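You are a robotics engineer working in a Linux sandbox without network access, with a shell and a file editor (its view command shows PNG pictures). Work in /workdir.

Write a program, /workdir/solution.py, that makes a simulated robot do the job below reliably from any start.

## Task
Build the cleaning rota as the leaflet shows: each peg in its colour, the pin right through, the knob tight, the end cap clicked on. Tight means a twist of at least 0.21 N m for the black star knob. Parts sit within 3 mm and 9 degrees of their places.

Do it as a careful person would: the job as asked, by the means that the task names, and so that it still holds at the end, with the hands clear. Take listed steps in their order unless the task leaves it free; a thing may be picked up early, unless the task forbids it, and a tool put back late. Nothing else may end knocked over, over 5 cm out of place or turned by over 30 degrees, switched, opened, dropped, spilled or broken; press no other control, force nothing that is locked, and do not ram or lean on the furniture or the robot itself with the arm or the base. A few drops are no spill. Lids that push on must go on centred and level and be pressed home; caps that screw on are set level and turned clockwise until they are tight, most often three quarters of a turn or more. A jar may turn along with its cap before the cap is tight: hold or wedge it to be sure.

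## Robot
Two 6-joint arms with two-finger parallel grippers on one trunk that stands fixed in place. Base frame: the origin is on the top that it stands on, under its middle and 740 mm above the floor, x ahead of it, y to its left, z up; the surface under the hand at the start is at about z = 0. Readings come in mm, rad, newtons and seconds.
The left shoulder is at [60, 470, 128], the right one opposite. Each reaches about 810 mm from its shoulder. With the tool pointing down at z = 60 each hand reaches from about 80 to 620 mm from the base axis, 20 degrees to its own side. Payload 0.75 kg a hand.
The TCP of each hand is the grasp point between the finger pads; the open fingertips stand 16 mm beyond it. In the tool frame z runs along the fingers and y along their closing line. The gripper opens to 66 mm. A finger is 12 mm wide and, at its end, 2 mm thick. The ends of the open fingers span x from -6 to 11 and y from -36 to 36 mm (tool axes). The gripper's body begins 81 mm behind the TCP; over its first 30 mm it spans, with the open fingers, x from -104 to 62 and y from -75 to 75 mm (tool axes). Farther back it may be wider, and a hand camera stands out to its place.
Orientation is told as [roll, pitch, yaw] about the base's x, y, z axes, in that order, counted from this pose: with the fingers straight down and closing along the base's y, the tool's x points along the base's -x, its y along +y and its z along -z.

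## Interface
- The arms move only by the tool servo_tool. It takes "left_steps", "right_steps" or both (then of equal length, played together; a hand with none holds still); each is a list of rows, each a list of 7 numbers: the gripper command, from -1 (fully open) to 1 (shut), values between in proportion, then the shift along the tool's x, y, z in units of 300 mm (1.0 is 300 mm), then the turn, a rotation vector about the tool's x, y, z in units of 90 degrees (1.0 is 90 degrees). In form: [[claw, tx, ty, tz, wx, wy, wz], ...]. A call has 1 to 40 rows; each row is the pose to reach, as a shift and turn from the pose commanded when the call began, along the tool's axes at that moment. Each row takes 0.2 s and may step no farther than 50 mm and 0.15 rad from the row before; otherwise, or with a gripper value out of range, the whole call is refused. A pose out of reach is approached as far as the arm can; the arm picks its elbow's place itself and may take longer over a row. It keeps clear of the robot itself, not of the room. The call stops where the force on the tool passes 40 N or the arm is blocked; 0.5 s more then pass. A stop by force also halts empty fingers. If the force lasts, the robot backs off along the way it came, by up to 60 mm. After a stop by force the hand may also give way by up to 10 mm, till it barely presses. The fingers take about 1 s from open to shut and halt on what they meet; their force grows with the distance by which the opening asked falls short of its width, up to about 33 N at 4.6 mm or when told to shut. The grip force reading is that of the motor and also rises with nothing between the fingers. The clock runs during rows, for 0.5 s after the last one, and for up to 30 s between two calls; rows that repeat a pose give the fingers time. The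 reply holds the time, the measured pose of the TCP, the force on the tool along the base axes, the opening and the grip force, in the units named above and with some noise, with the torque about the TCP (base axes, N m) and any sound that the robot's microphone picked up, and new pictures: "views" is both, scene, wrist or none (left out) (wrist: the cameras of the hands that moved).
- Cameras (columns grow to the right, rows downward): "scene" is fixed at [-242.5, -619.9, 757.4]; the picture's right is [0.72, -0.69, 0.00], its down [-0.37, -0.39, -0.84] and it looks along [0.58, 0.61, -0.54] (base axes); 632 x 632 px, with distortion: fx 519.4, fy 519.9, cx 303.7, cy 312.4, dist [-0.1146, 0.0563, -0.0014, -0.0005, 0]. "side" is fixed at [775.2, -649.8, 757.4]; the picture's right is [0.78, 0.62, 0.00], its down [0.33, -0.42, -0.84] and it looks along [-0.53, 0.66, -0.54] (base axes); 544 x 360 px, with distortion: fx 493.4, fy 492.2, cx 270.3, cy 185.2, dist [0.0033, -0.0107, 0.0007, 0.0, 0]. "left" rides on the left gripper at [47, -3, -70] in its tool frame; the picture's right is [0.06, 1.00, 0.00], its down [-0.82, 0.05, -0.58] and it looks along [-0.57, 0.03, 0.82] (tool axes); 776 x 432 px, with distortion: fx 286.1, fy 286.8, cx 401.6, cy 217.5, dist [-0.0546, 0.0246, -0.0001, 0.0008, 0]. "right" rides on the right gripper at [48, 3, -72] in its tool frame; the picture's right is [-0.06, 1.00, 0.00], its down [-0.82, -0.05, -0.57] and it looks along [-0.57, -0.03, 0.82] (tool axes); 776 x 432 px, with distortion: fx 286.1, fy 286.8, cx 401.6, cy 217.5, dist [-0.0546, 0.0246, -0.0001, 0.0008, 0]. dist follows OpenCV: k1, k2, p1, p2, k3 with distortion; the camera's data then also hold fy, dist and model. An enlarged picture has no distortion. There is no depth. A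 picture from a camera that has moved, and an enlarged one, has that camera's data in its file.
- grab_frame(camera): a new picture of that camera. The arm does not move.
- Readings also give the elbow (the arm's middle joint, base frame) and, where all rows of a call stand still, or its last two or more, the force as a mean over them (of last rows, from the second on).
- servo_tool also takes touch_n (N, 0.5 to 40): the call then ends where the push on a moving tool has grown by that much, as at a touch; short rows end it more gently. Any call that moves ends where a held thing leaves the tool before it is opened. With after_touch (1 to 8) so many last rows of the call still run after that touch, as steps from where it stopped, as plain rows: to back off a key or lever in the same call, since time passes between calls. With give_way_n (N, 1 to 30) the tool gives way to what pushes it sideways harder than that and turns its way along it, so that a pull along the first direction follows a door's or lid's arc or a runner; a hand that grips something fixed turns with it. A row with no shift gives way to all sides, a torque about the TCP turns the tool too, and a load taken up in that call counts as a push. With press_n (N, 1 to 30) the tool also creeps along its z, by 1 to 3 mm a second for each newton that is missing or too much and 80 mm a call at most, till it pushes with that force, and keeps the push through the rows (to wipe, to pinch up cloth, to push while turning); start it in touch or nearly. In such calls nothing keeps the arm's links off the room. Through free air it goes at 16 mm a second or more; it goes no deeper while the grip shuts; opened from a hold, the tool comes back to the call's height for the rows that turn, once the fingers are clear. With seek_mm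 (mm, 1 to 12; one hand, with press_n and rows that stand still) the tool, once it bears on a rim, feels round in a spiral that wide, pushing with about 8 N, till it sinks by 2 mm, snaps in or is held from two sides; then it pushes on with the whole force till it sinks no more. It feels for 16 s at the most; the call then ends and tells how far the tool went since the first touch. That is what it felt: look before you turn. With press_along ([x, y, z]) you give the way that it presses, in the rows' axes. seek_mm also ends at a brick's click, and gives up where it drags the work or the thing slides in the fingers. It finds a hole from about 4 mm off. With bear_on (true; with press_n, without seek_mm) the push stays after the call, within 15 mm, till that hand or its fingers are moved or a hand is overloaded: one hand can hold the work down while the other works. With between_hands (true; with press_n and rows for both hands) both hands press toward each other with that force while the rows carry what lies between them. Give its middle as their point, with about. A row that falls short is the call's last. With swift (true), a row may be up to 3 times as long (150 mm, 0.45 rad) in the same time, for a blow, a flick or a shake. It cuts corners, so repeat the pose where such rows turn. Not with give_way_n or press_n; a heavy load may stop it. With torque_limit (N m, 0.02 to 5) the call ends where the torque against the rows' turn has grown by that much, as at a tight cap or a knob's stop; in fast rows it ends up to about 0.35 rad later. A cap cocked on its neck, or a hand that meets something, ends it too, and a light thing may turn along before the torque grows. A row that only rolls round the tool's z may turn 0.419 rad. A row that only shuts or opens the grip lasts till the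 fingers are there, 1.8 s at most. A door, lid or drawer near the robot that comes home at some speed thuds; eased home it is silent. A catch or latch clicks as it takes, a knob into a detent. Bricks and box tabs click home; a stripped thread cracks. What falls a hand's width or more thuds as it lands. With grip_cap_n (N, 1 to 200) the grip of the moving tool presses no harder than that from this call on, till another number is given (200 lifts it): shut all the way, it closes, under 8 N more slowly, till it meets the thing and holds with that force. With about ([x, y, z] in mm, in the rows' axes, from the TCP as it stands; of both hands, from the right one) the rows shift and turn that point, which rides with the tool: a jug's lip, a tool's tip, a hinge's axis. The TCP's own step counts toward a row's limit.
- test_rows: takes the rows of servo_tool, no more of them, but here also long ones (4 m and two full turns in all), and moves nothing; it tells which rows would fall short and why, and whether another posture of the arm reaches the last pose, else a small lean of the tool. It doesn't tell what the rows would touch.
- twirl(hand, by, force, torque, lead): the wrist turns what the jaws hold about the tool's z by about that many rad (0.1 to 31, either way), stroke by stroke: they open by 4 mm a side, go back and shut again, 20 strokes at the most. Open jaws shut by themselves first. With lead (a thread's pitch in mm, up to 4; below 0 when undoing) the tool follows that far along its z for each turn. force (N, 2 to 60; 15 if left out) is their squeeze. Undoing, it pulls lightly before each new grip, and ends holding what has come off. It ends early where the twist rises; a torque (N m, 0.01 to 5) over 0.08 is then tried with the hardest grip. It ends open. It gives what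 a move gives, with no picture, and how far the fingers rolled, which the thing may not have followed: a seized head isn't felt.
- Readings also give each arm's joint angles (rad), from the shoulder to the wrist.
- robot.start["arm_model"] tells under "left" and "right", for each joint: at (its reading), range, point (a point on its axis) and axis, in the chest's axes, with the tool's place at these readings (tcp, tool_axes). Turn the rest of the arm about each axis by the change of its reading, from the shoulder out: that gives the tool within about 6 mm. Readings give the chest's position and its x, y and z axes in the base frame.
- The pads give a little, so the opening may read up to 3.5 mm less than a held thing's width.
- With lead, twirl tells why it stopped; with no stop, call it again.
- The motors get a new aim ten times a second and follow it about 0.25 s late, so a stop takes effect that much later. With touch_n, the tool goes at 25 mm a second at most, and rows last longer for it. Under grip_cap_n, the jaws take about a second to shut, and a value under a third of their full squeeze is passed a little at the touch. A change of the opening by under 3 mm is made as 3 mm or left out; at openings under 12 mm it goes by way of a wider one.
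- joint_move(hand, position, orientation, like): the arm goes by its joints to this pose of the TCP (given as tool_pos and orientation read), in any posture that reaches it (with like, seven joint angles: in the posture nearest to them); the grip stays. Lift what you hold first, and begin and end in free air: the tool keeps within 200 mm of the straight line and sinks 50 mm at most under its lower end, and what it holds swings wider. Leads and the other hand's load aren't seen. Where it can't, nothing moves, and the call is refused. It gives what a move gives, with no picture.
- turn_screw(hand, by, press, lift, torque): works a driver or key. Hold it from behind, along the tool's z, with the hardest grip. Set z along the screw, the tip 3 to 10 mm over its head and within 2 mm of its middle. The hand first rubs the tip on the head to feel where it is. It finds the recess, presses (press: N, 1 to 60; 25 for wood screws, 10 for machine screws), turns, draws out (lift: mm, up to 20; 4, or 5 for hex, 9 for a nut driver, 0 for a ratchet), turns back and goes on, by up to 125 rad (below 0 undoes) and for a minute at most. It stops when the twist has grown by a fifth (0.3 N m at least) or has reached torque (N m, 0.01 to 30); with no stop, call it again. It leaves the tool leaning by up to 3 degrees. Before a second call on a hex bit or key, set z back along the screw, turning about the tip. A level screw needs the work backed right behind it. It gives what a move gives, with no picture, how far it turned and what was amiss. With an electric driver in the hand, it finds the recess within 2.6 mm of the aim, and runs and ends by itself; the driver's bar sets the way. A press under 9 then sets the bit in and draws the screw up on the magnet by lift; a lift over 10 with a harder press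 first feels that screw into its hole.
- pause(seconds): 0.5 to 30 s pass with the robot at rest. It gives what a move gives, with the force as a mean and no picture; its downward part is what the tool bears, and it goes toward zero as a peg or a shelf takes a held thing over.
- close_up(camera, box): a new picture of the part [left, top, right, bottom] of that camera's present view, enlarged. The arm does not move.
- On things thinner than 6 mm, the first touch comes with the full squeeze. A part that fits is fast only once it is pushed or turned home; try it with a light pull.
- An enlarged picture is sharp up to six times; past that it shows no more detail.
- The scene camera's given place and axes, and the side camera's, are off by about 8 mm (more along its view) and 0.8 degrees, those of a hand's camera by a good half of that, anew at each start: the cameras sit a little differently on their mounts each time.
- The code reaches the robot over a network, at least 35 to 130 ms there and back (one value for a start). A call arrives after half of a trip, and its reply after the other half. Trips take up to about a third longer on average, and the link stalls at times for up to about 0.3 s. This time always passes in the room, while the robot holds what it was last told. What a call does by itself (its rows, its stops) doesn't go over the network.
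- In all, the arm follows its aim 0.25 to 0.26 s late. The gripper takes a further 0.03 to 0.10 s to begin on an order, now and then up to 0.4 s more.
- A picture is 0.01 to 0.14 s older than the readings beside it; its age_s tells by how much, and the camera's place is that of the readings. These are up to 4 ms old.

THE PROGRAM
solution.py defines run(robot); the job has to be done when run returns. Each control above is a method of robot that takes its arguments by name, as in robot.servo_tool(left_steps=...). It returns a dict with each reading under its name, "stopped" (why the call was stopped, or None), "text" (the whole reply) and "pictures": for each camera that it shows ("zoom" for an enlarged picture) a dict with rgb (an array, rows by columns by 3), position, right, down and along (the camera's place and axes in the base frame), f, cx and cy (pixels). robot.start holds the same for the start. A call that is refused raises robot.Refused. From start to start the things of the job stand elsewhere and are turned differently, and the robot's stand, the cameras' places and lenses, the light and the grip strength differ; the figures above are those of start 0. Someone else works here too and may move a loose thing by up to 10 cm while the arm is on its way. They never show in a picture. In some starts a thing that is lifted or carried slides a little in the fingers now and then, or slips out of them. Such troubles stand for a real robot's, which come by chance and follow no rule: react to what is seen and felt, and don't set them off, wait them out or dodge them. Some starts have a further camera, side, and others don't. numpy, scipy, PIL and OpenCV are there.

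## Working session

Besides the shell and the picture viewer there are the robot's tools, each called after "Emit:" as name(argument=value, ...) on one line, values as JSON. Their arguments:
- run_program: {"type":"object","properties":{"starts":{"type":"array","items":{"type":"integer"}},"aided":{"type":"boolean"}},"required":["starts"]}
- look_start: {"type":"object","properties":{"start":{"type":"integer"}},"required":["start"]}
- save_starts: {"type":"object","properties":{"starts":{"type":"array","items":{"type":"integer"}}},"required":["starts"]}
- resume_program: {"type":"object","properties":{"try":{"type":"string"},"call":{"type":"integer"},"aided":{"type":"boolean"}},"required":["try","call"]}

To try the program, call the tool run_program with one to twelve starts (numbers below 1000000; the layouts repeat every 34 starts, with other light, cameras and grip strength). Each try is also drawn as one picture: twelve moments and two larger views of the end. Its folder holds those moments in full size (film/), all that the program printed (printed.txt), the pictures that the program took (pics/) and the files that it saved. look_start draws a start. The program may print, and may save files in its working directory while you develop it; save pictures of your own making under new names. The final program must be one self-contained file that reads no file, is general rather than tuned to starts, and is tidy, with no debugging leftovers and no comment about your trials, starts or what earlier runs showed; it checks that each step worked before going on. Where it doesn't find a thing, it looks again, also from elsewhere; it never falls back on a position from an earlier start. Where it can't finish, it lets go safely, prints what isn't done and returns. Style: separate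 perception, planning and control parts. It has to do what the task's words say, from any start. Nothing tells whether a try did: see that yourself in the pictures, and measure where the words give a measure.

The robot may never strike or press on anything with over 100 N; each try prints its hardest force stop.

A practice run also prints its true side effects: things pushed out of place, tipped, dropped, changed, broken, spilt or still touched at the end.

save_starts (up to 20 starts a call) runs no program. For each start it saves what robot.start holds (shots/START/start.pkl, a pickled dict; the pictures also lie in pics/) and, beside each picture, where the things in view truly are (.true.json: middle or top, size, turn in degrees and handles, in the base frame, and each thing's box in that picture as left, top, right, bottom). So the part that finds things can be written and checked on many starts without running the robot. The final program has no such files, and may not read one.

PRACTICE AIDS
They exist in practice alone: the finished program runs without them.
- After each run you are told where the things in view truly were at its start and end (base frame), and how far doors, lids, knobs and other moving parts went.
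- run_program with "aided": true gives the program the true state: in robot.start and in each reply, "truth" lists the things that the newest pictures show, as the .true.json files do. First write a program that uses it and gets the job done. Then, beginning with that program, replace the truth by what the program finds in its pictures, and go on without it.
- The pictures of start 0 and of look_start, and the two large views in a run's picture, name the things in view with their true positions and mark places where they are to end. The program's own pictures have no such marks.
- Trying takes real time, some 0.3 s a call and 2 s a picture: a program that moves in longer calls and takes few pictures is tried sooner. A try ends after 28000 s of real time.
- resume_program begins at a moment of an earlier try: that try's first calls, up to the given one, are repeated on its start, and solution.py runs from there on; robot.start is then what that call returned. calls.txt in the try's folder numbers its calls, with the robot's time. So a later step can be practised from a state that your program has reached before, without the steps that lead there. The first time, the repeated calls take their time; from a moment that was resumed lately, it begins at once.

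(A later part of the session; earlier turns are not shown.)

```bash
cd /workdir && cat src/50_scene.py
```

```text
class Scene:
    """What is known of the things on the table."""

    def __init__(self, parts, shoulders):
        self.board, self.parts = Part("board", BOARD, play=(1.5, 1.5, 0.7, 0.1, 0.1, 1), match=0.48), parts
        self.named = {thing.name: thing for thing in [self.board, *parts]}
        self.holders = [Part("rack", RACK), Part("stand", STAND), Part("block", BLOCK)]
        self.trunk = [Thing(Shape([lathed([(48, 0), (48, 70)]), lathed([(32, 0), (32, 900)])]))]
        self.trunk += [Thing(Shape([lathed([(117, 0), (117, 86)], None, at)])) for at in shoulders]
        self.clutter, self.foreign = [], np.zeros(Votes.SIZE[:2], bool)
        self.forget()

    def forget(self):
        """Drops what was known of everything but the board and what is built on it."""
        self.fixed, self.bare, self.tidy = self.trunk[:], np.zeros(Votes.SIZE[:2]), np.ones(Votes.SIZE[:2])
        for thing in self.holders + self.parts:
            if not thing.built:
                thing.place = None

    def things(self, *left_out):
        return [thing for thing in [self.board, *self.holders, *self.parts, *self.fixed]
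                if thing.place is not None and thing not in left_out]

    def obstacles(self, *left_out):
        return self.things(*left_out) + self.clutter

    def goal(self, part, host="board"):
        """The built place of a part, reckoned from the board or from another part."""
        return self.named[host].place @ pose(np.subtract(part.goal, self.named[host].goal))

    def lane(self, part, height):
        """The pose that a part has to have at some height above its built place."""
        if part.shape is PIN:
            return self.pin_lane(part, height)
        if part.is_peg:
            return self.peg_lane(part, height)
        # A pointer that is let go snug against the post does not droop.
        snug = 1.4 * unit(LOCK) * (part.shape is POINTER and height < 3)
        return self.goal(part, part.host) @ pose(height * UP + snug)

    def pin_lane(self, pin, height):
        """The pin leans with a drooping pointer, which would otherwise clamp it, and on its way
        down it draws the holes of the pointer, the disc and the socket into line."""
        socket, disc, pointer = (inverse(self.board.place) @ self.named[name].place @ pose(LOCK + 4 * UP)
                                 for name in pin.guides)
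        bearing = np.interp(height, [8, 14, 23, 30], [heading(hole[:3, 3]) for hole in (socket, disc, disc, pointer)])
        lean, z = np.clip(pointer[2, 1] - 0.12, 0, 0.045), pin.goal[2] + height
        radius = length(pointer[:2, 3]) + lean * (z - pointer[2, 3])
        return self.board.place @ pose(rot(2, bearing) @ [radius, 0, z], rot(0, lean))

    def peg_lane(self, peg, height):
        """Once in its hole, a peg keeps to the inner side, where rubbing does not rock the disc. On its
        way down it turns the disc back if that has crept round within the play of the pin."""
        disc = self.named["disc"]
        skew = (inverse(self.board.place) @ disc.place)[1, 0]
        back = (skew + 0.005 * np.sign(skew)) * (abs(skew) > 0.022) * np.interp(height, [2, 12], [1, 0])
        inward = -0.35 * unit(peg.goal * [1, 1, 0]) * (height < peg.entry - 2)
        return disc.place @ pose(rot(2, -back) @ (peg.goal - disc.goal) + inward + height * UP)

    def rise(self, part, place):
        """By how much, at most, a part at this place stands above its built place."""
        off = inverse(self.goal(part, part.host)) @ place
        return (apply(off, part.shape.corners) - part.shape.corners)[:, 2].max()

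    def is_home(self, part, place):
        """Whether a part at this place sits in or on what takes it."""
        off = inverse(self.goal(part, part.host)) @ place
        *aside, above = apply(off, part.shape.middle) - part.shape.middle
        return (np.hypot(*aside) < 3 + 4 * part.captive and above > -4 and off[2, 2] > 0.95
                and self.rise(part, place) < (16 if part.captive else 4.5 if part.shape is CAP else 3)
                and (not part.yaws or abs(off[0, 0]) > 0.95))

    def is_missed(self, part, views):
        """Whether the views show the empty hole of a peg, whose ring alone looks much like the peg."""
        if not part.is_peg:
            return False
        hole = Thing(PEG_HOLE, self.goal(part, "disc"))
        fit = Fit(PEG_HOLE, hole.place, views, [0.5, 0.5, 0, 0, 0, 0],
                  screens=neighbours(hole, self.things(part, self.named["disc"]))).refine()
        if fit.score > 0.5: TRACE("  hole", part.name, fit)  # DEV
        return fit.seen > 0.5 and fit.score > 0.56

    def move(self, thing, place):
        for part in self.parts:
            if part.built and thing.name in ("board", part.host):
                part.place = place @ inverse(thing.place) @ part.place
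        thing.place = place

    def track(self, thing, views, least=None, screens=(), close_up=None):
        """Corrects the place of a thing from new views, unless it is hidden in them.
        Returns False if they show that it is not there."""
        screens = [*screens, *neighbours(thing, self.things(thing))]
        if thing.built or thing is self.board:
            spread, frame, wider = np.array(thing.play), thing.place, 3
        else:
            turn = 3 if thing.yaws or abs(thing.place[2, 2]) < 0.9 else 0
            spread, frame, wider = np.array([2, 2, 0.2, 0, 0, turn]), None, [3, 3, 1, 0, 0, 3]
        near, far = (Fit(thing.shape, thing.place, views, spread * scale, frame, screens).search().refine()
                     for scale in (1, wider))
        fit = far if far.score > near.score + 0.08 and far.seen > 0.5 * near.seen else near
        TRACE("  track", thing.name, "FAR" * (fit is far), fit, fit.twist * fit.spread * [1, 1, 1, 57, 57, 57])  # DEV
        if fit.seen > 0.05 and fit.score > (least or thing.match):
            self.move(thing, (fit.refine(close_up) if close_up else fit).place)
            if close_up: TRACE("   zoom", fit, fit.twist * fit.spread * [1, 1, 1, 57, 57, 57])  # DEV
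            return True
        return fit.seen < 0.1

    def confirm(self, part, views):
        """Whether the views show a part in its built place."""
        return not self.is_missed(part, views) and self.track(part, views) and self.is_home(part, part.place)

    def review(self, views):
        """Follows the built parts, and takes back those that have not stayed in their places. Returns these."""
        astray = [part for part in self.parts
                  if part.built and not self.confirm(part, views) and not (part.captive and part.done)]
        for part in astray:
            part.built = part.done = False
        return astray

    def grounds(self, part, others):
        """Maps of the height of what a part may rest on, each with how likely that is."""
        table, tops = self.bare.copy(), np.full_like(self.bare, np.nan)
        for thing in others:
            corners = apply(thing.place, thing.shape.solids[0].corners)
            under = Votes.footprint([corners])
            table[under] = np.nan
            if thing.shape in (BOARD, DISC, RACK):
                tops[under] = corners[:, 2].max()
        return [(table, 1.0), (tops, 1.0 if part.handled else 0.7)] if part in self.parts else [(table, 1.0)]

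    def seats(self, part, views):
        """The places that holders and the board have for a part."""
        seats = [holder.place @ pose(seat) for holder in self.holders
                 if holder.place is not None and holder.name == part.holder for seat in SEATS[holder.name]]
        if part.handled and self.named[part.host].place is not None and not self.is_missed(part, views):
            seats += [shifted(self.goal(part, part.host), height * UP) for height in ((0, 9) if part.is_peg else (0,))]
        return seats

    def is_decoy(self, part, place):
        """Whether what looks like a part at this place is known to be something else."""
        if part.handled and Votes.read(self.foreign, apply(place, part.shape.middle)):
            return True
        return (part.is_peg and self.named["disc"].place is not None and abs(place[2, 2]) > 0.9
                and length((place - self.goal(part, "disc"))[:2, 3]) < 20)

    def sightings(self, part, votes, others):
        """Fits of the part at its likeliest places."""
        top, guesses, fits = part.shape.solids[-1], [], []
        likely = np.minimum(self.tidy / 0.85, 1) * 0.6 ** part.doubts(votes.spots(0))
        for (ground, odds), posture in itertools.product(self.grounds(part, others), part.postures):
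            vacant = [(merit, place) for merit, place in votes.guesses(part.shape, posture, ground, likely ** 2)
                      if is_vacant(Thing(part.shape, place), others) and not self.is_decoy(part, place)]
            guesses += [(odds * merit * 0.85 ** rank, odds, place) for rank, (merit, place) in enumerate(vacant)]
        guesses.sort(key=lambda guess: -guess[0])
        guesses = [guess[1:] for guess in guesses[:8] if guess[0] > 0.45 * guesses[0][0]]
        guesses += [(1.05 if part.handled else 1.25, place) for place in self.seats(part, votes.views)
                    if not part.is_peg or votes.read(votes.share(top.paint), apply(place, top.corners.mean(0))) > 0.1]
        if part.place is not None:
            guesses.append((1.0, part.place))
        for odds, place in guesses:
            screens, turn = neighbours(Thing(part.shape, place), others), 250 / part.shape.radius
            fit = Fit(part.shape, place, votes.views, [2.5, 2.5, 0.4, 0, 0, turn], screens=screens).search(200).refine()
            if part.handled:
                askew = Fit(part.shape, fit.place, votes.views, [3, 3, 3, turn, turn, turn], screens=screens)
                fit = askew if askew.search().refine().score > fit.score + 0.06 else fit
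            if 0.3 < place[2, 2] < 0.95 and clearance(set(others) - set(self.fixed), apply(place, top.corners)).min() > 6:
                odds /= 2       # it would lean on nothing
            if part.shape is BLOCK:
                odds *= min(Fit(BLOCK_HOLE, fit.place, votes.views, [1, 1, 0, 0, 0, 0]).refine().score / 0.7, 1) ** 2
            fit.score *= odds * votes.read(likely, apply(fit.place, part.shape.middle))
            fits.append(fit)
        return fits

    def find(self, parts, votes, least):
        """Gives each place to the part that matches it best."""
        fits = [(part, fit) for part in parts for fit in self.sightings(part, votes, self.things())]
        self.fits = fits  # DEV
        for part, fit in sorted(fits, key=lambda pair: -pair[1].score):
            home = part.handled and self.is_home(part, fit.place)
            if part.place is None and fit.score > least and (home or is_vacant(fit, self.things())):
                part.place, part.built = fit.place, home
                part.score = fit.score  # DEV

    def find_board(self, votes):
        fits = [fit for fit in self.sightings(self.board, votes, self.fixed) if fit.score > 0.3]
        if not fits:
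            raise Setback("the board is not to be seen")
        # Only the socket tells the quarter turns of the sheet apart, until the disc hides it.
        places = max(fits, key=lambda fit: fit.score).place @ pose(rotation=rot(2, np.arange(4) * np.pi / 2))
        if self.named["disc"].handled:
            merits = places[:, :3, 0] @ self.board.place[:3, 0]
        else:
            merits = [sum(votes.read(votes.share("red"), spot) for spot in apply(place, circle(6, 24, LOCK)))
                      for place in places]
        self.move(self.board, places[np.argmax(merits)])

    def take_stock(self, votes):
        """Finds all that is not built yet, and whatever else stands on the table."""
        rack, stand, block = self.holders
        loose = [part for part in self.parts if not part.built]
        self.forget()
        self.find([rack] + [part for part in loose if part.shape is DISC], votes, 0.3)
        self.map_leaflets(votes)
        stand.shape = STAND_WITH_PLATE
        self.find([stand], votes, 0.25)
        stand.shape = STAND
        self.map_tidiness(votes)
        self.find([block], votes, 0.3)
        self.bare[ndimage.binary_dilation(self.covered(votes, 36), iterations=2)] = np.nan
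        self.map_tidiness(votes)
        self.find([part for part in loose if part.shape is not DISC], votes, 0.2)
        self.map_clutter(votes)
        plate = self.named["plate"]
        if plate in loose and plate.place is not None and plate.place[0, 1] < 0:
            plate.place = plate.place @ pose(rotation=rot(2, np.pi))

    def footprints(self, margin):
        covered = Votes.footprint([apply(thing.place, thing.shape.corners) for thing in self.things()])
        return ndimage.binary_dilation(covered, np.ones((3, 3)), int(margin / Votes.CELL[0]))

    def covered(self, votes, width):
        """Where unknown things of at least this width hide the table."""
        cells = int(width / Votes.CELL[0])
        return ndimage.binary_opening((votes.heights() > 0) & ~self.footprints(6), np.ones((cells, cells)))

    def map_tidiness(self, votes):
        """How much of what lies round each spot is bare table or a known thing."""
        known = 1.0 * ((votes.share("table")[..., 0] > 0.15) | self.footprints(6))
        outer, inner = (size ** 2 * ndimage.uniform_filter(known, size) for size in (27, 15))
        self.tidy = (outer - inner) / (27 ** 2 - 15 ** 2)

    def map_leaflets(self, votes):
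        """Whatever covers the table broadly up to its far edge is taken as a sheet leaning away."""
        broad = self.covered(votes, 51)
        spots = votes.spots(0)
        far = spots[:, 0, 0] < 660
        behind = np.cumprod(broad[far][::-1], 0)[::-1]
        patches, count = ndimage.label(behind * ~behind[spots[far, 0, 0] < 430].any(0))
        for patch in range(1, count + 1):
            foot = rim_of(spots[far][patches == patch], 2)
            self.fixed.append(Thing(Shape([Solid(np.vstack([foot, foot + [173, 0, 300]]))])))
        self.bare[Votes.footprint([thing.shape.corners for thing in self.fixed])] = np.nan

    def map_clutter(self, votes):
        heights, spots = votes.heights(), votes.spots(0)
        patches = ndimage.label(ndimage.binary_opening((heights > 6) & ~self.footprints(6), np.ones((3, 3))))[0]
        strange = np.isin(patches, patches[~self.footprints(21)]) & (patches > 0) & (spots[..., 0] > 0)
        if not any(part.handled for part in self.parts):
            self.foreign = ndimage.binary_dilation(strange, iterations=2)
        tiles = (patches * 1e4 + spots[..., :2] // 120 @ [100, 1])[strange]
        self.clutter = [Thing(Shape([prism(rim_of(spots[strange][tiles == tile], 2),
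                                           np.percentile(heights[strange][tiles == tile], 80))]))
                        for tile in np.unique(tiles)]


def rim_of(spots, margin):
    """A coarse convex outline round some spots on the table."""
    grown = (spots[:, None] + oblong(-margin, margin, -margin, margin, 0)).reshape(-1, 3)
    rim = cv2.approxPolyDP(cv2.convexHull(grown[:, :2].astype(np.float32)), 1.5, True)[:, 0]
    return np.c_[rim, np.zeros(len(rim))]


def is_vacant(thing, others):
    """Whether the core of a thing's top piece is clear of the others."""
    corners = apply(thing.place, thing.shape.solids[-1].corners)
    return clearance(others, (corners + corners.mean(0)) / 2, 5.0).min() > 0


def neighbours(thing, others):
    return [other for other in others
            if length(other.middle - thing.middle) < other.shape.radius + thing.shape.radius + 85]


def track_load(load, view, close_up=None):
    """Corrects where a held thing sits in the tool's frame. Returns False if it has clearly slid."""
    def fit(spread):
        return Fit(load.shape, view.tool @ load.place, [view], spread, view.tool @ pose(PAD), lenient=True)

    steady = fit([0.7, 0.3, 0.6, 0.5, 1.2, 0.5]).refine()
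    slid = fit([3, 0.3, 3, 0.5, 8, 4 if load.shape is DISC else 0.5]).search().refine()
    best = slid if slid.score > steady.score + 0.1 + 0.005 * slid.twist @ slid.twist else steady
    TRACE("  held", steady, steady.twist * steady.spread * [1, 1, 1, 57, 57, 57], "SLID" if best is slid else "or", slid, slid.twist * slid.spread * [1, 1, 1, 57, 57, 57])  # DEV
    if close_up: TRACE("   zoom", copy.copy(best).refine(close_up), (copy.copy(best).refine(close_up).twist - best.twist) * best.spread * [1, 1, 1, 57, 57, 57])  # DEV
    load.place = inverse(view.tool) @ (best.refine(close_up) if close_up else best).place
    return best is steady
```

```bash
cd /workdir && cat src/60_plan.py
```

```text
# ======================================================================================
# Planning
# ======================================================================================

@functools.cache
def gripper_balls():
    """Balls that cover the shut gripper: x, y, z, radius, and the side that they open to."""
    balls = [(-55, 0, -112, 24, 0), (-84, 0, -108, 26, 0), (47, 0, -76, 19, 0), (33, 0, -92, 18, 0)]
    balls += [(x, y, -88, 17, 0) for x in (-21, -4, 12) for y in np.linspace(-66, 66, 9)]
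    for piece, spacing in zip(finger_pieces(0), [3, 6, 9, 10, 10, 10] * 2):
        balls += [(*point, (spacing - 3) / 3, np.sign(point[1])) for point in Solid(piece).skin(spacing)]
    return np.array(balls)


class Body:
    """An arm with its fingers at some opening, and what it holds, among obstacles."""

    def __init__(self, hand, opening, obstacles, load=None):
        self.hand, self.obstacles, balls = hand, obstacles, gripper_balls()
        self.centres = balls[:, :3] + np.outer(balls[:, 4], [0, opening / 2, 0])
        self.radii = balls[:, 3]
        if load is not None:
            skin = apply(load.place, load.shape.skin)
            self.centres, self.radii = np.vstack([self.centres, skin]), np.r_[self.radii, np.zeros(len(skin))]

    def reaches(self, angles):
        chain = self.hand.chain
        return (((angles > chain.low + 0.08) & (angles < chain.high - 0.08)).all(-1)
                & (abs(angles[..., 3]) < 2.0) & (angles[..., 4] > 0.3) & (chain.stretch(angles) < 0.99))

    def gap(self, angles, limit=20.0):
        """For each set of joint angles, the least gap to any obstacle, and the least to the table."""
        chain = self.hand.chain
        elbow, wrist, _, _ = chain.skeleton(angles + self.hand.offset)
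        tool = self.hand.tool(angles)
        links = [np.linspace(*ends, 6, axis=1) for ends in (((chain.shoulder + elbow) / 2, elbow), (elbow, wrist),
                                                            (wrist, tool[:, :3, 3] - 135 * tool[:, :3, 2]))]
        centres = np.hstack([self.centres @ tool[:, :3, :3].transpose(0, 2, 1) + tool[:, None, :3, 3], *links])
        radii = np.r_[self.radii, np.full(18, 52)]
        gaps = [(clearance(self.obstacles, centres[:, some], limit + radii[some].max()) - radii[some]).min(1)
                for some in (radii < 5, radii >= 5)]
        return np.minimum(*gaps), (centres[..., 2] - radii).min(1)

    def strain(self, angles):
        """How awkward each posture is."""
        return (0.1 * (angles[..., 3] / 1.2) ** 2 + 0.1 * (angles[..., 5] / 2.2) ** 4 + 0.03 / angles[..., 4] ** 2
                + 0.3 * ((self.hand.chain.stretch(angles) - 0.9).clip(0) / 0.07) ** 2)

    def rate(self, tools, rise, floor=0.0, care=0.0):
        """The cost of working at each pose and coming to it from above; infinite where that fails.
        Careful work needs an upright hand and a well bent arm, since these move most exactly."""
        costs, angles = np.full(tools.shape[:-2], np.inf), self.hand.solve(tools)
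        raised = self.hand.solve(shifted(tools, rise * UP))
        lean = angle_of(-tools[..., 2, 2])
        slant = angle_of(tools[..., 2, :3] @ unit(self.hand.mount[:3, 3] - PAD))
        able = self.reaches(angles) & self.reaches(raised) & (abs(raised - angles) < 1).all(-1) & (lean < 1.1)
        lowest = (tools[able][:, 2, :3] @ self.centres.T + tools[able][:, 2, 3:] - self.radii).min(1)
        able[able] = lowest > floor + 0.2
        if able.any():
            gap = self.gap(angles[able], 12.0)[0]
            costs[able] = (self.strain(angles[able]) + 0.5 * lean[able] ** 2 + 2 * (slant[able] - 0.7).clip(0) ** 2
                           + np.where(gap > 0.3, 3 / (1 + gap.clip(0)) ** 1.5, np.inf))
            stretch = self.hand.chain.stretch(angles[able])
            costs[able] += care * (4 * lean[able] ** 2 + 2 * ((stretch - 0.79).clip(0) / 0.06) ** 2)
        return costs

    def ladder(self, angles):
        """Postures that lead from this one upward, and then inward to a tucked one."""
        chain, rungs = self.hand.chain, [angles]
        tool = chain.forward(angles)
        inward = unit((chain.shoulder - tool[:3, 3]) * [1, 1, 0]) * (chain.stretch(angles) > 0.6)
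        for rise, retreat in ((25, 0), (60, 0), (100, 25), (160, 70)):
            rung = chain.solve(shifted(tool, rise * UP + retreat * inward))
            if self.reaches(rung) and abs(rung - rungs[-1]).max() < 1:
                rungs.append(rung)
        return rungs + [np.r_[np.clip(angles[0], -1.1, 1.1), -0.25, 1.8, 0, 1.6, angles[5]]]

    def route(self, start, goal):
        """The cheapest joint waypoints from one posture to another, or None if all are blocked."""
        def cost(a, b, pace):
            far = length(np.subtract(*self.hand.chain.forward([a, b])[:, :3, 3])) + 60 * length(b - a)
            gap = np.minimum(*self.gap(np.linspace(a, b, int(far / pace) + 3)[1:], 30.0))
            return far * (1 + 0.03 * ((30 - gap).clip(0) ** 2).mean()) + 1e6 * (gap.min() < pace - 16)

        if not np.isfinite(goal).all():
            return None
        ups, downs = self.ladder(start), self.ladder(goal)
        climbs = [np.cumsum([0] + [cost(a, b, 14) for a, b in zip(rungs, rungs[1:])]) for rungs in (ups, downs)]
        best, route = 1e6, None
        for i, j in sorted(np.ndindex(len(ups), len(downs)), key=sum):
            total = climbs[0][i] + climbs[1][j]
            if total < best and (total := total + cost(ups[i], downs[j], 20)) < best:
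                best, route = total, ups[1:i + 1] + downs[j::-1]
        return route


PITCHES = [0, 180, *np.outer([15, 28, 37, 45, 53, 70, 87, 105, 120, 130, 137, 143, 162], [1, -1]).flat]
FINGER_ROOM = 9.0
CRAMPED = 6.0, 7.5, (0, 1.5, 3)     # finger room, step and backs of the grips on a part that is hard to get at


@dataclasses.dataclass
class Transfer:
    """One arm takes a part with a grip and brings it to a rest, or else to its place on the board."""
    hand: HandModel
    grip: np.ndarray
    width: float
    opening: float
    rest: np.ndarray
    cost: float         # of the whole way to the board
    risk: float         # the share of it that comes from taking the part


class Grips:
    """Poses of the tool in a part's frame, each drawn back from its full depth by one of some distances.
    Those in a column differ only by the part's symmetry. A pinch, given as a spot and the angle by which
    the closing line slopes, takes the place of the part's proper hold."""

    def __init__(self, part, hands, obstacles, room=FINGER_ROOM, step=15, backs=(0,), pinch=None):
        self.part, self.room, self.stride = part, room, round(15 / step)
        pitch, self.backs = np.array([(np.radians(angle), back) for angle in PITCHES for back in backs
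                                      if pinch or abs(angle) <= part.pitch]).T
        spots, slope = pinch or (part.hold + np.outer(5 * (abs(np.cos(pitch)) + abs(np.sin(pitch))), UP), 0)
        upright = rot(2, np.radians(part.yaws or np.arange(0, 360, step)))[:, None] @ TOOL_DOWN
        turns = upright @ rot(0, slope) @ rot(1, pitch)
        self.poses = pose(spots + part.lead * upright[..., 0] - turns @ PAD - self.backs[:, None] * turns[..., 2], turns)
        if part.yaws:
            self.poses, self.backs = self.poses.reshape(1, -1, 4, 4), np.tile(self.backs, len(part.yaws))
        self.bodies = [Body(hand, part.width + room, obstacles) for hand in hands]

    def rate(self, place, rise=45, stride=1, **options):
        tools = levelled(self.part, place) @ self.poses[::stride]
        return np.array([body.rate(tools, rise, **options) for body in self.bodies]) + 0.2 * self.backs

    def placing(self, place, **options):
        """The cost of holding the part at a place, for each hand and column."""
        return self.rate(place, stride=self.stride, **options).min(1)

    def taking(self):
        """The cost of each grip where the part is. After setbacks, chance lets other grips have a turn."""
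        part = self.part
        costs = self.rate(part.place, floor=min(apply(part.place, part.shape.corners)[:, 2].min(), 1.5))
        return costs + 0.2 * part.setbacks * np.random.default_rng(part.setbacks).random(costs.shape)

    def cheapest(self, ways):
        """The best transfer, given the further costs of going to each rest."""
        part, costs = self.part, np.array([self.taking + cost[:, None] for cost, _ in ways])
        way, hand, row, column = np.unravel_index(costs.argmin(), costs.shape)
        grip = inverse(part.place) @ levelled(part, part.place) @ self.poses[row, column]
        return Transfer(self.bodies[hand].hand, grip, part.width, part.width + self.room, ways[way][1], costs.min(),
                        self.taking[hand, row, column] if np.isfinite(costs.min()) else np.inf)


def levelled(part, place):
    """The same place of a round part, spun so that its x axis is level."""
    if part.yaws or abs(place[2, 2]) > 0.98:
        return place
    across = unit(np.cross(UP, place[:3, 2]))
    return pose(place[:3, 3], np.c_[across, np.cross(place[:3, 2], across), place[:3, 2]])


def free_spots(radius, hands, obstacles):
    """Roomy spots on the table: one near each arm, and some that both can reach."""
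    spots = np.mgrid[40:480:15, -200:620:15, 12:13].reshape(3, -1).T.astype(float)
    room = clearance(obstacles, spots, 90.0)
    far = [abs(length((spots - hand.chain.shoulder)[:, :2]) - 380) for hand in hands]
    chosen = []
    for reach in (*far, *[np.max(far, 0)] * 4):
        merit = room - 0.5 * (reach - 120).clip(0) - 1e3 * (room < radius + 5)
        for spot in chosen:
            merit -= 1e3 * (length(spots - spot) < 70)
        if merit.max() > -200:
            chosen.append(spots[merit.argmax()] * [1, 1, 0])
    return chosen


def rests(part, hands, obstacles):
    """Free places on the table where a part can be put down to be taken anew."""
    postures = [posture for tilt, posture in zip(part.tilts, part.postures)
                if tilt in (0, part.pitch) or 80 < tilt <= part.pitch - 45]
    return [pose(spot, rot(2, yaw)) @ posture
            for spot in free_spots(part.shape.radius, hands, obstacles) for posture in postures
            for yaw in np.radians(np.arange(0, 360, 360 if posture[2, 2] > 0.9 and not part.yaws else 30))]


def rests_as_held(load, hands, obstacles):
    """Places on the table where a load can be let go from a hand that points straight down."""
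    posture = pose(rotation=TOOL_DOWN) @ load.place
    lowest = min(apply(posture, load.shape.corners)[:, 2].min(), -FINGER_END[2] - 1)
    return [pose(spot - lowest * UP) @ posture for spot in free_spots(load.shape.radius, hands, obstacles)]


def first_move(grips, goal, places):
    """The first transfer of the cheapest way to bring a part to its goal, by way of three rests at most."""
    part = grips.part
    fitting = grips.placing(shifted(goal, part.drop * UP), rise=part.entry - part.drop + 25, care=part.care)
    if part.is_peg or part.shape is PIN:
        # Seen from straight behind, the head hides how the stem points.
        slant = angle_of(grips.poses[0, :, 2, :3] @ unit(grips.bodies[0].hand.mount[:3, 3] - PAD))
        fitting += 0.5 * np.exp(-(slant / 0.22) ** 2)
    ways = [(fitting, None)]
    if places and grips.cheapest(ways).cost > 1.3:
        resting = np.array([grips.placing(place) for place in places])
        onward, hops = 1 + (resting + fitting).min((1, 2)), 1 + (resting[:, None] + resting).min((2, 3))
        for _ in range(2):
            onward = np.minimum(onward, (hops + onward).min(1))
        ways += zip(resting + onward[:, None, None], places)
    return grips.cheapest(ways)


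def makeshift_moves(part, hands, obstacles, places):
    """Transfers that only bring a round, lying part into the open: it is pinched across
    its foot, from end to end, or slantwise across its head."""
    places = [place for place in places if abs(place[2, 2]) < 0.2]
    if part.yaws or abs(part.place[2, 2]) > 0.5 or not places:
        return
    foot, head = (part.shape.solids[k].corners for k in (0, -1))
    slant = np.arctan2(*np.ptp(head, axis=0)[[2, 0]])
    for corners, slope in ((foot, 0), (part.shape.corners, np.pi / 2), (head, slant), (head, -slant)):
        pinched = dataclasses.replace(part, width=np.ptp(corners @ rot(0, slope)[:, 1]))
        grips = Grips(pinched, hands, [*obstacles, part], *CRAMPED, ((corners.min(0) + corners.max(0)) / 2, slope))
        if np.isfinite(grips.taking).any():
            yield grips.cheapest([(grips.placing(place), place) for place in places[:24]])


def plan_transfer(part, goal, hands, obstacles):
    """Tries roomy, deep grips first. Tight, shallow or makeshift ones are for a part that is hard to get at."""
    places = rests(part, hands, obstacles)
    best = first_move(Grips(part, hands, obstacles), goal, places)
    if best.cost > 5:
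        cramped = first_move(Grips(part, hands, obstacles, *CRAMPED), goal, places)
        best = cramped if cramped.cost + 0.5 < best.cost else best
    if best.risk > 2.8:
        safer = [move for move in makeshift_moves(part, hands, obstacles, places) if move.risk + 1 < best.risk]
        best = min(safer, key=lambda move: move.cost, default=best)
    return best if np.isfinite(best.cost) else None


def handiest(part, held, places, body, drop, rise):
    """Of some places for a held part, and their equals by its symmetry, the one that suits the arm best."""
    spins = pose(rotation=rot(2, np.radians(np.arange(0, 360, 360 if part.yaws else 7.5))))
    places = (np.reshape(places, (-1, 1, 4, 4)) @ spins).reshape(-1, 4, 4)
    costs = body.rate(shifted(places, (drop + 2) * UP) @ inverse(held), rise - drop, care=part.care * (drop > 0))
    return places[costs.argmin()] if np.isfinite(costs).any() else None


def above(hand, spot, roll):
    """The posture with the tool pointing straight down at a spot, and its last joint at an angle."""
    return np.r_[hand.solve(pose(spot, TOOL_DOWN))[:5], roll]


# Postures from which the hands' cameras cover the table with much overlap: bearing from the shoulder,
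# distance, lean outward, lean sideways and roll of the tool (degrees and mm).
STATIONS = {
    "left": [(30, 250, 0, 0, 70), (45, 200, -15, 0, 0), (25, 360, 5, 0, 0), (15, 380, 15, 15, -70),
             (0, 300, -10, -15, 0), (-15, 390, 15, 0, 0), (-20, 240, 0, 0, -80), (-50, 200, -20, 0, 0),
             (-40, 400, 0, -15, 80), (-45, 500, 25, 0, 0), (-55, 340, -10, 15, 0), (-60, 470, 15, 0, 0),
             (-65, 430, 0, 0, -70), (-85, 300, -15, 0, 0), (-80, 420, 0, 0, 70)],
    "right": [(20, 380, 15, 0, 0), (30, 260, 0, 0, 70), (45, 220, -15, 0, 0), (42, 480, 25, 0, 0),
              (45, 400, 0, 15, -70), (55, 360, -10, -15, 0), (65, 430, 0, 0, 70), (80, 300, -15, 0, 0),
              (81, 400, 0, 0, -70)]}
PARKED = np.array([0, -0.3, 1.75, 0, 1.7, 0])
ROLL_REACH = 3.5 * LOBE
GIVE_UP = 5
ROUNDS = 16
ROUNDS = 5  # DEV


def station(chain, bearing, distance, *turns):
    bearing, lean, sideways, roll = np.radians([bearing, *turns])
    return chain.solve(pose(chain.shoulder * [1, 1, 0] + rot(2, bearing) @ [distance, 0, 255],
                            rot(2, bearing) @ rot(1, -lean) @ rot(0, sideways) @ rot(2, roll) @ TOOL_DOWN))
```

```bash
cd /workdir && cat dev/trace.py && cat dev/t105.py && cat dev/t106.py && cat dev/build.sh && wc -l dev/xlib.py
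```

```text
import pickle as _pk, time as _tm, traceback as _tb, os as _os, resource as _rs
from PIL import Image as _Im
TAG = ['']
_T = open('trace.txt', 'w'); _N = [0]; _ST = {}; _FITS = []
def _draw(fit, v, size=256):
    m = apply(fit.place, fit.shape.middle); c = v.project(m); r = min(330, max(20, 1.5*fit.shape.radius*v.focal[0]/max(v.depth(m), 30))); k = size/2/r
    c = np.clip(c, [r*.5, r*.5], v.size-r*.5)
    im = cv2.warpAffine(v.rgb, np.array([[k, 0, size/2-k*c[0]], [0, k, size/2-k*c[1]]]), (size, size), flags=cv2.INTER_CUBIC)
    for p in v.project(Outline(fit.shape, fit.place, v, fit.screens).points): cv2.circle(im, tuple(int(a) for a in np.rint((p-c)*k+size/2)), 0 if k < 1.5 else 1, (255, 0, 255), -1)
    return im
def _fmt(a):
    if isinstance(a, Fit):
        _N[0] += 1
        if a.views:
            im = _draw(a, a.views[-1]); cv2.putText(im, '%d %.2f' % (_N[0], a.score), (3, 14), 0, 0.5, (0, 255, 255)); _FITS.append((_N[0], cv2.imencode('.jpg', im)[1], a.guess, a.place, [getattr(v, 'call', 0) for v in a.views]))
        return '#%d s%.2f v%.2f' % (_N[0], a.score, a.seen)
    if isinstance(a, (float, np.floating)): return '%.1f' % a
    if isinstance(a, np.ndarray): return '['+' '.join('%.1f' % x for x in a.ravel()).replace('-0.0', '0').replace(' 0.0', ' 0')+']'
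    return str(a)
def TRACE(*a): _T.write('%d %s\n' % (len(LOG.log)-1, ' '.join(map(_fmt, a)))); _T.flush()
def _plain(th): return [s.corners for s in th.shape.solids], th.place
def STATE(b):
    sc = b.scene
    _ST[len(LOG.log)-1] = _pk.loads(_pk.dumps(dict(call=len(LOG.log)-1, arm=b.arms.index(b.arm),
        arms=[dict(aim=a.aim, slack=a.slack, asked_opening=a.asked_opening) for a in b.arms],
        load=b.load and (b.held.name, b.load.place), hands=[(h.errors, getattr(h, 'table', None)) for h in b.hands],
        parts={p.name: {k: v for k, v in vars(p).items() if k in ('place', 'score', 'built', 'done', 'handled', 'refuted', 'setbacks')} for p in sc.parts+sc.holders+[sc.board]},
        fixed=[_plain(t) for t in sc.fixed], clutter=[_plain(t) for t in sc.clutter])))
    _ST['maps'] = sc.bare, sc.tidy
    return 't%.0f cpu%.0f' % (b.arm.reply['t'], _tm.process_time())
def RESUME(b):
    if _RES is None: return False
    S, maps = _RES['state'], _RES['maps']; sc = b.scene
    for a, d, (e, t) in zip(b.arms, S['arms'], S['hands']): a.note(LOG.now); vars(a).update(d); a.hand.adjust(e); a.hand.table = t
    b.arm = b.arms[S['arm']]
    for p in sc.parts+sc.holders+[sc.board]: vars(p).update(S['parts'][p.name])
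    sc.fixed, sc.clutter = ([Thing(Shape([Solid(c) for c in cs]), pl) for cs, pl in S[k]] for k in ('fixed', 'clutter'))
    if S.get('load'): b.held = sc.named[S['load'][0]]; b.load = Thing(b.held.shape, S['load'][1]); b.span = b.held.width
    b.calibrated = True; b.surveys = 1
    if not _RES.get('survey'):
        def skip():
            del b.survey, b.free_hand
            if b.held: b.insert(b.held)
        b.survey = skip; b.free_hand = lambda: None
    sc.foreign = Votes.footprint([t.shape.corners for t in sc.clutter if t.middle[1] < -120])
    sc.bare, sc.tidy = (m.astype(float) for m in maps)
    return True
_B = []; _bi = Builder.__init__
def _binit(s, *a): _bi(s, *a); _B.append(s)
Builder.__init__ = _binit
_vi = View.__init__
def _vinit(s, *a): _vi(s, *a); s.call = len(LOG.log)-1
View.__init__ = _vinit
class _Log:
    def __init__(s, robot):
        s._r = robot; s.now = s.start = robot.start; s.Refused = robot.Refused
        if _RES: s.start = _RES['start']
        s.log = [('start', {}, s._strip(s.start), '')]
    def _strip(s, r):
        d = {k: v for k, v in r.items() if k != 'pictures'}
        d['pictures'] = {c: {k: v for k, v in p.items() if k != 'rgb'} for c, p in r.get('pictures', {}).items()}
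        d['wall'] = _tm.time(); d['cpu'] = _tm.process_time()
        return d
    def __getattr__(s, name):
        f = getattr(s._r, name)
        def g(**kw):
            if _B: STATE(_B[0])
            r = f(**kw); s.log.append((name, kw, s._strip(r), TAG[0]))
            for k in r:
                if 'sound' in k or 'hear' in k: TRACE('SOUND', r[k])
            return r
        return g
_run = run
def run(robot):
    global LOG, _RES
    _RES = None
    if robot.start['t'] > 1:
        import base64, zlib
        _RES = _pk.loads(zlib.decompress(base64.b64decode(_RESUME[min(_RESUME, key=lambda k: length(np.subtract(k, [*robot.start["left_tool_pos"], *robot.start["right_tool_pos"], robot.start["t"]])))])))
    LOG = _Log(robot)
    try: _run(LOG)
    except Exception: print(_tb.format_exc()[-400:]); TRACE('CRASH', _tb.format_exc())
    finally:
        TRACE('END cpu %.0f mem %d' % (_tm.process_time(), _rs.getrusage(0).ru_maxrss/1024))
        _pk.dump(LOG.log, open('log.pkl', 'wb')); _ST['maps'] = [m.astype(np.float16) for m in _ST['maps']]; _pk.dump(_ST, open('state.pkl', 'wb')); _pk.dump(_FITS, open('fits.pkl', 'wb'))
from lib import *
rows=[]
for d in sorted(sum((glob.glob('/workdir/runs/%s/state.pkl'%p) for p in sys.argv[1:]),[])):
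    run=d.split('/')[-2];P=Past(run);cur=None
    for t in P.T:
        if t[1]!='down': continue
        n=int(t[0]);S=P.S.get(n) or P.S[n-1]
        if not S['load'] or 'peg' not in S['load'][0]: continue
        h=float(t[2]);T={x['name']:x for x in P.L[n][2].get('truth',[])};side=('left','right')[S['arm']];H=P.H[side];r=P.L[n][2]
        tool=H.tool(H.chain.read(r[side+'_joint angles'],r[side+'_tool_pos'],r[side+'_orientation']));col=S['load'][0].split()[0]
        if h==28: cur=dict(run=run,n=n,col=col,side=side,steps=[],k=sum(p['built'] for k,p in S['parts'].items() if 'peg' in k));rows.append(cur)
        if cur is None or 'rota disc' not in T or col+' room peg' not in T: continue
        cur['steps'].append(dict(n=n,h=h,miss=np.array(t[3:6],float),push=float(t[6]),disc=T['rota disc'],peg=T[col+' room peg'],tool=tool,load=S['load'][1],dp=S['parts']['disc']['place'],T=T))
pickle.dump(rows,open('/tmp/ins.pkl','wb'))
rows=[r for r in rows if any(s['h']<16 for s in r['steps'])];print(len(rows))
for r in rows:
    st=r['steps'];t0=st[0]['disc']['tilt']
    if any(s['disc']['tilt']!=0 for s in st):
        s=[s for s in st if s['h']==15][0];R=s['tool'][:3,:3];x=unit(R[:,0]*[1,1,0]);y=np.cross(UP,x);rad=unit(s['dp'][:3,:3]@RINGS[COLOURS.index(r['col'])])
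        print(r['run'][1:3]+'_'+r['run'][9:],r['n'],r['col'][:3],r['k'],'tilt',''.join('%d'%s['disc']['tilt']+('|' if s['h']==15 else '') for s in st),'miss xy',' '.join('%.1f,%.1f'%(s['miss']@x,s['miss']@y) for s in st if 12<s['h']<18),'rad %.0f'%np.degrees(np.arctan2(rad@y,rad@x)),'pegtilt',s['peg']['tilt'])
from lib import *
rows=pickle.load(open('/tmp/ins.pkl','rb'));ims=[np.full((400,400,3),255,np.uint8) for _ in range(3)]
for a,t in zip(ims,('peg offset: tool x','disc radial','arm radial')):
    cv2.putText(a,t,(5,15),0,.5,(0,0,0));[cv2.circle(a,(200,200),int(140*r),(190,190,190)) for r in (.02,.5,1)]
for r in rows:
    S={s['h']:s for s in r['steps']}
    if 15 in S and 13 in S and S[15]['peg']['tilt']<10:
        s=S[15];m=-(0.65*s['miss']+0.35*S[13]['miss']);bad=S[13]['disc']['tilt']>0 or s['disc']['tilt']>0
        for a,x in zip(ims,(s['tool'][:3,0],s['dp'][:3,:3]@RINGS[COLOURS.index(r['col'])],s['tool'][:3,3]-[60,470 if r['side']=='left' else -470,0])):
            x=unit(x*[1,1,0]);cv2.circle(a,(int(200+140*m@x),int(200-140*m@np.cross(UP,x))),5 if bad else 2,(255,0,0) if bad else (0,0,0),-1)
sheet(ims,3,'/tmp/a.png')
# true minus believed offset of held peg from its hole, in tool axes
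E=[]
for r in rows:
    st=[s for s in r['steps'] if s['h']<20 and s['disc']['tilt']==0]
    if len(st)<8 or st[0]['peg']['tilt']>10: continue
    ring=RINGS[COLOURS.index(r['col'])];e=[]
    for s in st:
        true=np.array(s['peg']['centre'])-s['disc']['centre']-rot(2,np.radians(s['disc']['yaw']))@ring+14*UP
        bel=apply(s['tool']@s['load'],19.5*UP)-apply(s['dp'],ring);x=unit(s['tool'][:3,0]*[1,1,0]);e.append(np.array([x,np.cross(UP,x),UP])@(true-bel))
    E.append((r['run'],np.mean(e,0),st[0]['peg']['tilt'],np.degrees(np.arctan2(st[0]['load'][0,2],-st[0]['load'][2,2]))))
A=np.array([e[1] for e in E]);p=np.array([e[3] for e in E]);print(len(A),A.mean(0),A.std(0),np.bincount([int(e[2]) for e in E]))
for lo,hi in((-60,-20),(-20,-8),(-8,8),(8,20),(20,60)):
    k=(p>lo)&(p<hi);print(lo,hi,k.sum(),A[k].mean(0),A[k].std(0))
#!/bin/bash
# usage: build.sh [extra files...]  (no extra: final)
cd /workdir; cat src/*.py "$@" > solution.py; python3 -m py_compile solution.py && wc -l solution.py
41 dev/xlib.py
```

```bash
cd /workdir && cat dev/lib.py && cat dev/resume.py && cat dev/ev.py
```

```text
import glob,os,sys,time
def TRACE(*a): pass
for f in sorted(glob.glob('/workdir/src/*.py')): exec(compile(open(f).read(),f,'exec'))
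from common import *
np.set_printoptions(precision=2,suppress=True,linewidth=170)
def mkhands(d):
    H={}
    for h in ('left','right'):
        c=Chain(d['arm_model'][h],d['chest position'])
        q=c.read(d[h+'_joint angles'],d[h+'_tool_pos'],d[h+'_orientation']);p=d['pictures'][h]
        H[h]=HandModel(c,inverse(c.forward(q))@pose(p['position'],Rotation.from_matrix(np.c_[p['right'],p['down'],p['along']]).as_matrix()))
    return H
def loadrun(run,tags=None):
    L=pickle.load(open(f'/workdir/runs/{run}/log.pkl','rb'));H=mkhands(L[0][2])
    files={c:sorted(glob.glob(f'/workdir/runs/{run}/pics/*_{c}.png'),key=lambda f:int(os.path.basename(f).split('_')[0])) for c in ('left','right','zoom','scene','side')}
    V=[];last=None
    for c in files:
        k=sum(c in r['pictures'] for _,_,r,_ in L);files[c]=files[c][len(files[c])-k:] if k else []
    for n,(name,kw,r,tag) in enumerate(L):
        if 'left_tool_pos' in r: last=r
        for c,p in r['pictures'].items():
            f=files[c].pop(0) if files[c] else None;h=kw['camera'] if c=='zoom' else c
            if f and h in H and (tags is None or tag in tags) and name!='start':
                q=H[h].chain.read(last[h+'_joint angles'],last[h+'_tool_pos'],last[h+'_orientation'])
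                v=View(dict(p,rgb=np.array(Image.open(f))[...,:3]),H[h],q,last[h+'_width']);v.tag=tag;v.side=h;v.file=f;v.call=n;v.zoom=c=='zoom';v.exposure=.77 if v.zoom else 1;V.append(v)
    return L,H,V
class Past:
    """A finished run: views and state by trace call."""
    def __init__(s,run):
        s.run=run;s.L=pickle.load(open(f'/workdir/runs/{run}/log.pkl','rb'));s.S=pickle.load(open(f'/workdir/runs/{run}/state.pkl','rb'));s.maps=s.S.pop('maps');s.H=mkhands(s.L[0][2])
        for h,(e,t) in zip(s.H.values(),s.S[max(s.S)]['hands']): h.adjust(e);h.table=t
        files={c:sorted(glob.glob(f'/workdir/runs/{run}/pics/*_{c}.png'),key=lambda f:int(os.path.basename(f).split('_')[0])) for c in ('left','right','zoom')}
        for c in files:
            k=sum(c in r['pictures'] for _,_,r,_ in s.L[1:]);files[c]=files[c][len(files[c])-k:] if k else []
        s.pics={};last=None
        for n,(name,kw,r,tag) in list(enumerate(s.L))[1:]:
            if 'left_tool_pos' in r: last=r
            for c,p in r['pictures'].items():
                if c in files: s.pics[n]=(files[c].pop(0),kw['camera'] if c=='zoom' else c,p,last,c=='zoom')
        s.T=[l.split() for l in open(f'/workdir/runs/{run}/trace.txt') if l[:1].isdigit()]
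    def view(s,n):
        f,h,p,r,z=s.pics[n];H=s.H[h]
        v=View(dict(p,rgb=np.array(Image.open(f))[...,:3]),H,H.chain.read(r[h+'_joint angles'],r[h+'_tool_pos'],r[h+'_orientation']),r[h+'_width']);v.call=n;v.exposure=.77 if z else 1;return v
    def scene(s,n):
        sc=Scene(make_parts(),[h.chain.shoulder for h in s.H.values()]);S=s.S[n]
        for p in sc.parts+sc.holders+[sc.board]: vars(p).update(S['parts'][p.name])
        sc.fixed,sc.clutter=([Thing(Shape([Solid(c) for c in cs]),pl) for cs,pl in S[k]] for k in ('fixed','clutter'));sc.bare,sc.tidy=(m.astype(float) for m in s.maps);return sc
def drawfit(fit,v,size=384,zoom=1.3):
    m=apply(fit.place,fit.shape.middle);c=v.project(m);r=min(330,max(20,zoom*fit.shape.radius*v.focal[0]/max(v.depth(m),30)));k=size/2/r
    im=cv2.warpAffine(v.rgb,np.array([[k,0,size/2-k*c[0]],[0,k,size/2-k*c[1]]]),(size,size),flags=cv2.INTER_CUBIC)
    for p in v.project(Outline(fit.shape,fit.place,v,fit.screens).points): cv2.circle(im,tuple(int(a) for a in np.rint((p-c)*k+size/2)),0 if k<1.5 else 1,(255,0,255),-1)
    return im
def surveys(*pats):
    """run[:k] patterns -> (Past, call, views, scene, truth by name)"""
    L=[]
    for pat in pats:
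        pat,_,ks=pat.partition(':')
        L+=[(os.path.basename(os.path.dirname(d)),ks or '0') for d in sorted(glob.glob('/workdir/runs/%s/state.pkl'%pat))]
    k0=os.environ.get('HALF')
    for run,ks in (L if k0 is None else L[int(k0)::2]):
        P=Past(run);sv=[(int(t[0]),int(t[2])) for t in P.T if t[1]=='SURVEY']
        for k,(n,m) in enumerate(sv):
            if ks!='a' and str(k) not in ks: continue
            T={t['name']:t for j in range(n+1) for t in P.L[j][2].get('truth',[])}
            yield P,n,[P.view(j) for j in [j for j in P.pics if j<=n][-m:]],P.scene(min(j for j in P.S if j>=n and P.S[j]['parts']['board']['place'] is not None)),T
def tops(fits,k=2):
    o=[]
    for f in sorted(fits,key=lambda f:-f.score):
        if all(length((f.place-g.place)[:2,3])>25 for g in o): o.append(f)
    return o[:k]
import sys,pickle,zlib,base64
R={}
for a in sys.argv[1:]:
    run,call,*s=a.split(':');call=int(call)
    S=pickle.load(open(f'/workdir/runs/{run}/state.pkl','rb'));maps=S.pop('maps');L=pickle.load(open(f'/workdir/runs/{run}/log.pkl','rb'));r=L[call][2]
    R[(*r['left_tool_pos'],*r['right_tool_pos'],r['t'])]=base64.b64encode(zlib.compress(pickle.dumps(dict(state=S[call],maps=maps,start=L[0][2],survey=bool(s)))))
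    print(a,[l.strip() for l in open(f'/workdir/runs/{run}/calls.txt') if l[0].isdigit() and abs(float(l.split()[1])-r['t'])<.06])
open('/workdir/dev/res.py','w').write('_RESUME = %r\n'%R)
import sys,pickle,re,numpy as np
def short(n):
    w=n.split();return w[0] if 'room' in n else w[-1]
for run in sys.argv[1:]:
    L=pickle.load(open(f'/workdir/runs/{run}/log.pkl','rb'));T={}
    for l in open(f'/workdir/runs/{run}/trace.txt'):
        m=re.match(r'(\d+) ([A-Z].*)',l)
        if m: T.setdefault(int(m[1]),[]).append(m[2])
    last={};cur='';print('==',run,end='');prev=''
    for n,(name,kw,r,tag) in enumerate(L):
        o=[]
        for t in r.get('truth',[]):
            k=short(t['name']);v=np.r_[t['centre'],t['yaw'],t['tilt']]
            if k in last and k!=cur:
                d=v-last[k][1];d[3]=(d[3]+180)%360-180
                if abs(d[:3]).max()>(2.5 if k in('disc','board') else 5) or (k in('disc','board') and abs(d[3])>1.5): o.append('%s(%d) %s'%(k,n-last[k][0],' '.join('%d'%x for x in d)))
                elif k in('disc','board'): last[k]=(n,last[k][1]);continue
            last[k]=(n,v)
        if o:
            h='right' if 'right_steps' in kw or kw.get('hand')=='right' else 'left'
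            print('\n   %d [%s z%.0f w%.0f]'%(n,h[0],r[h+'_tool_pos'][2],r[h+'_width']),'; '.join(o),end='');prev='e'
        for s in T.get(n,[]):
            w=s.split()
            if w[0] in('SETBACK','STOP','SOUND','CRASH','END') or 'UNCONF' in s:
                print('\n%d %s'%(n,s[:75]),end='');prev='e'
                if w[0]=='SETBACK': cur=''
            elif w[0]!='SURVEY':
                cur=w[0].lower();w=[x for x in w if x!='PEG'];print(('\n' if prev!='p' else ' | ')+'%d %s %s%.0f%s'%(n,cur,w[1][0].upper(),float(w[2]),'>'*('relay' in s)),end='');prev='p'
    print()
```

```bash
cd /workdir/dev && timeout 550 python3 t105.py '031*' '033*' '037*' '038*' 2>&1 | cut -c1-130 | tail -60
```

```text
212
31_1 262 red 2 tilt 000000|0000001 miss xy 0.4,0.3 0.2,0.1 0.1,-0.1 rad -164 pegtilt 0
31_12 414 yel 5 tilt 0000000|1000000 miss xy 0.9,0.8 -0.1,0.4 0.9,0.5 0.7,0.1 rad 141 pegtilt 0
31_2 651 ora 6 tilt 000000|0000001 miss xy -0.5,-0.1 -0.1,-0.1 0.5,0.0 rad 67 pegtilt 0
31_4 436 bla 4 tilt 000002|2 miss xy 0.4,-0.3 0.3,-0.9 0.1,-1.1 rad -164 pegtilt 2
31_4 448 bla 4 tilt 000001|34 miss xy -0.3,-0.2 -0.4,-0.3 -0.3,-0.8 rad -164 pegtilt 2
33_10 589 bla 4 tilt 00000000|2100000 miss xy -0.1,0.6 0.1,0.8 -0.1,0.6 0.1,0.4 0.1,0.3 rad -151 pegtilt 0
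33_13 458 yel 5 tilt 000000|1000000 miss xy -0.3,-0.0 0.5,-0.6 0.6,-1.0 rad -22 pegtilt 1
33_7 354 red 2 tilt 000000|0000003 miss xy -0.3,-0.1 -0.4,-0.0 -0.9,-0.5 rad -22 pegtilt 1
33_7 467 whi 1 tilt 000000|2000000 miss xy -0.4,0.1 -0.5,0.1 -1.0,0.4 rad 134 pegtilt 0
38_11 451 pur 7 tilt 000000|2430000 miss xy 0.2,-0.4 0.1,0.0 0.2,0.3 rad -30 pegtilt 1
38_16 615 ora 6 tilt 0000000|03 miss xy -0.8,0.5 0.0,0.3 0.3,0.1 0.5,-0.2 rad 45 pegtilt 0
38_16 641 ora 6 tilt 00000000|00223 miss xy 0.1,0.9 -0.2,0.8 -0.4,-0.4 0.1,-0.8 0.4,-0.5 rad 45 pegtilt 0
38_16 659 ora 6 tilt 000000|10023 miss xy 0.1,-0.2 -0.4,-0.2 0.2,-0.8 rad 45 pegtilt 0
38_16 1179 blu 4 tilt 000000|0000001 miss xy 0.4,0.0 -0.2,0.3 -0.5,-0.1 rad 26 pegtilt 73
38_19 756 pur 7 tilt 000000|1000000 miss xy -0.3,0.2 0.8,0.1 0.7,0.0 rad 165 pegtilt 0
```

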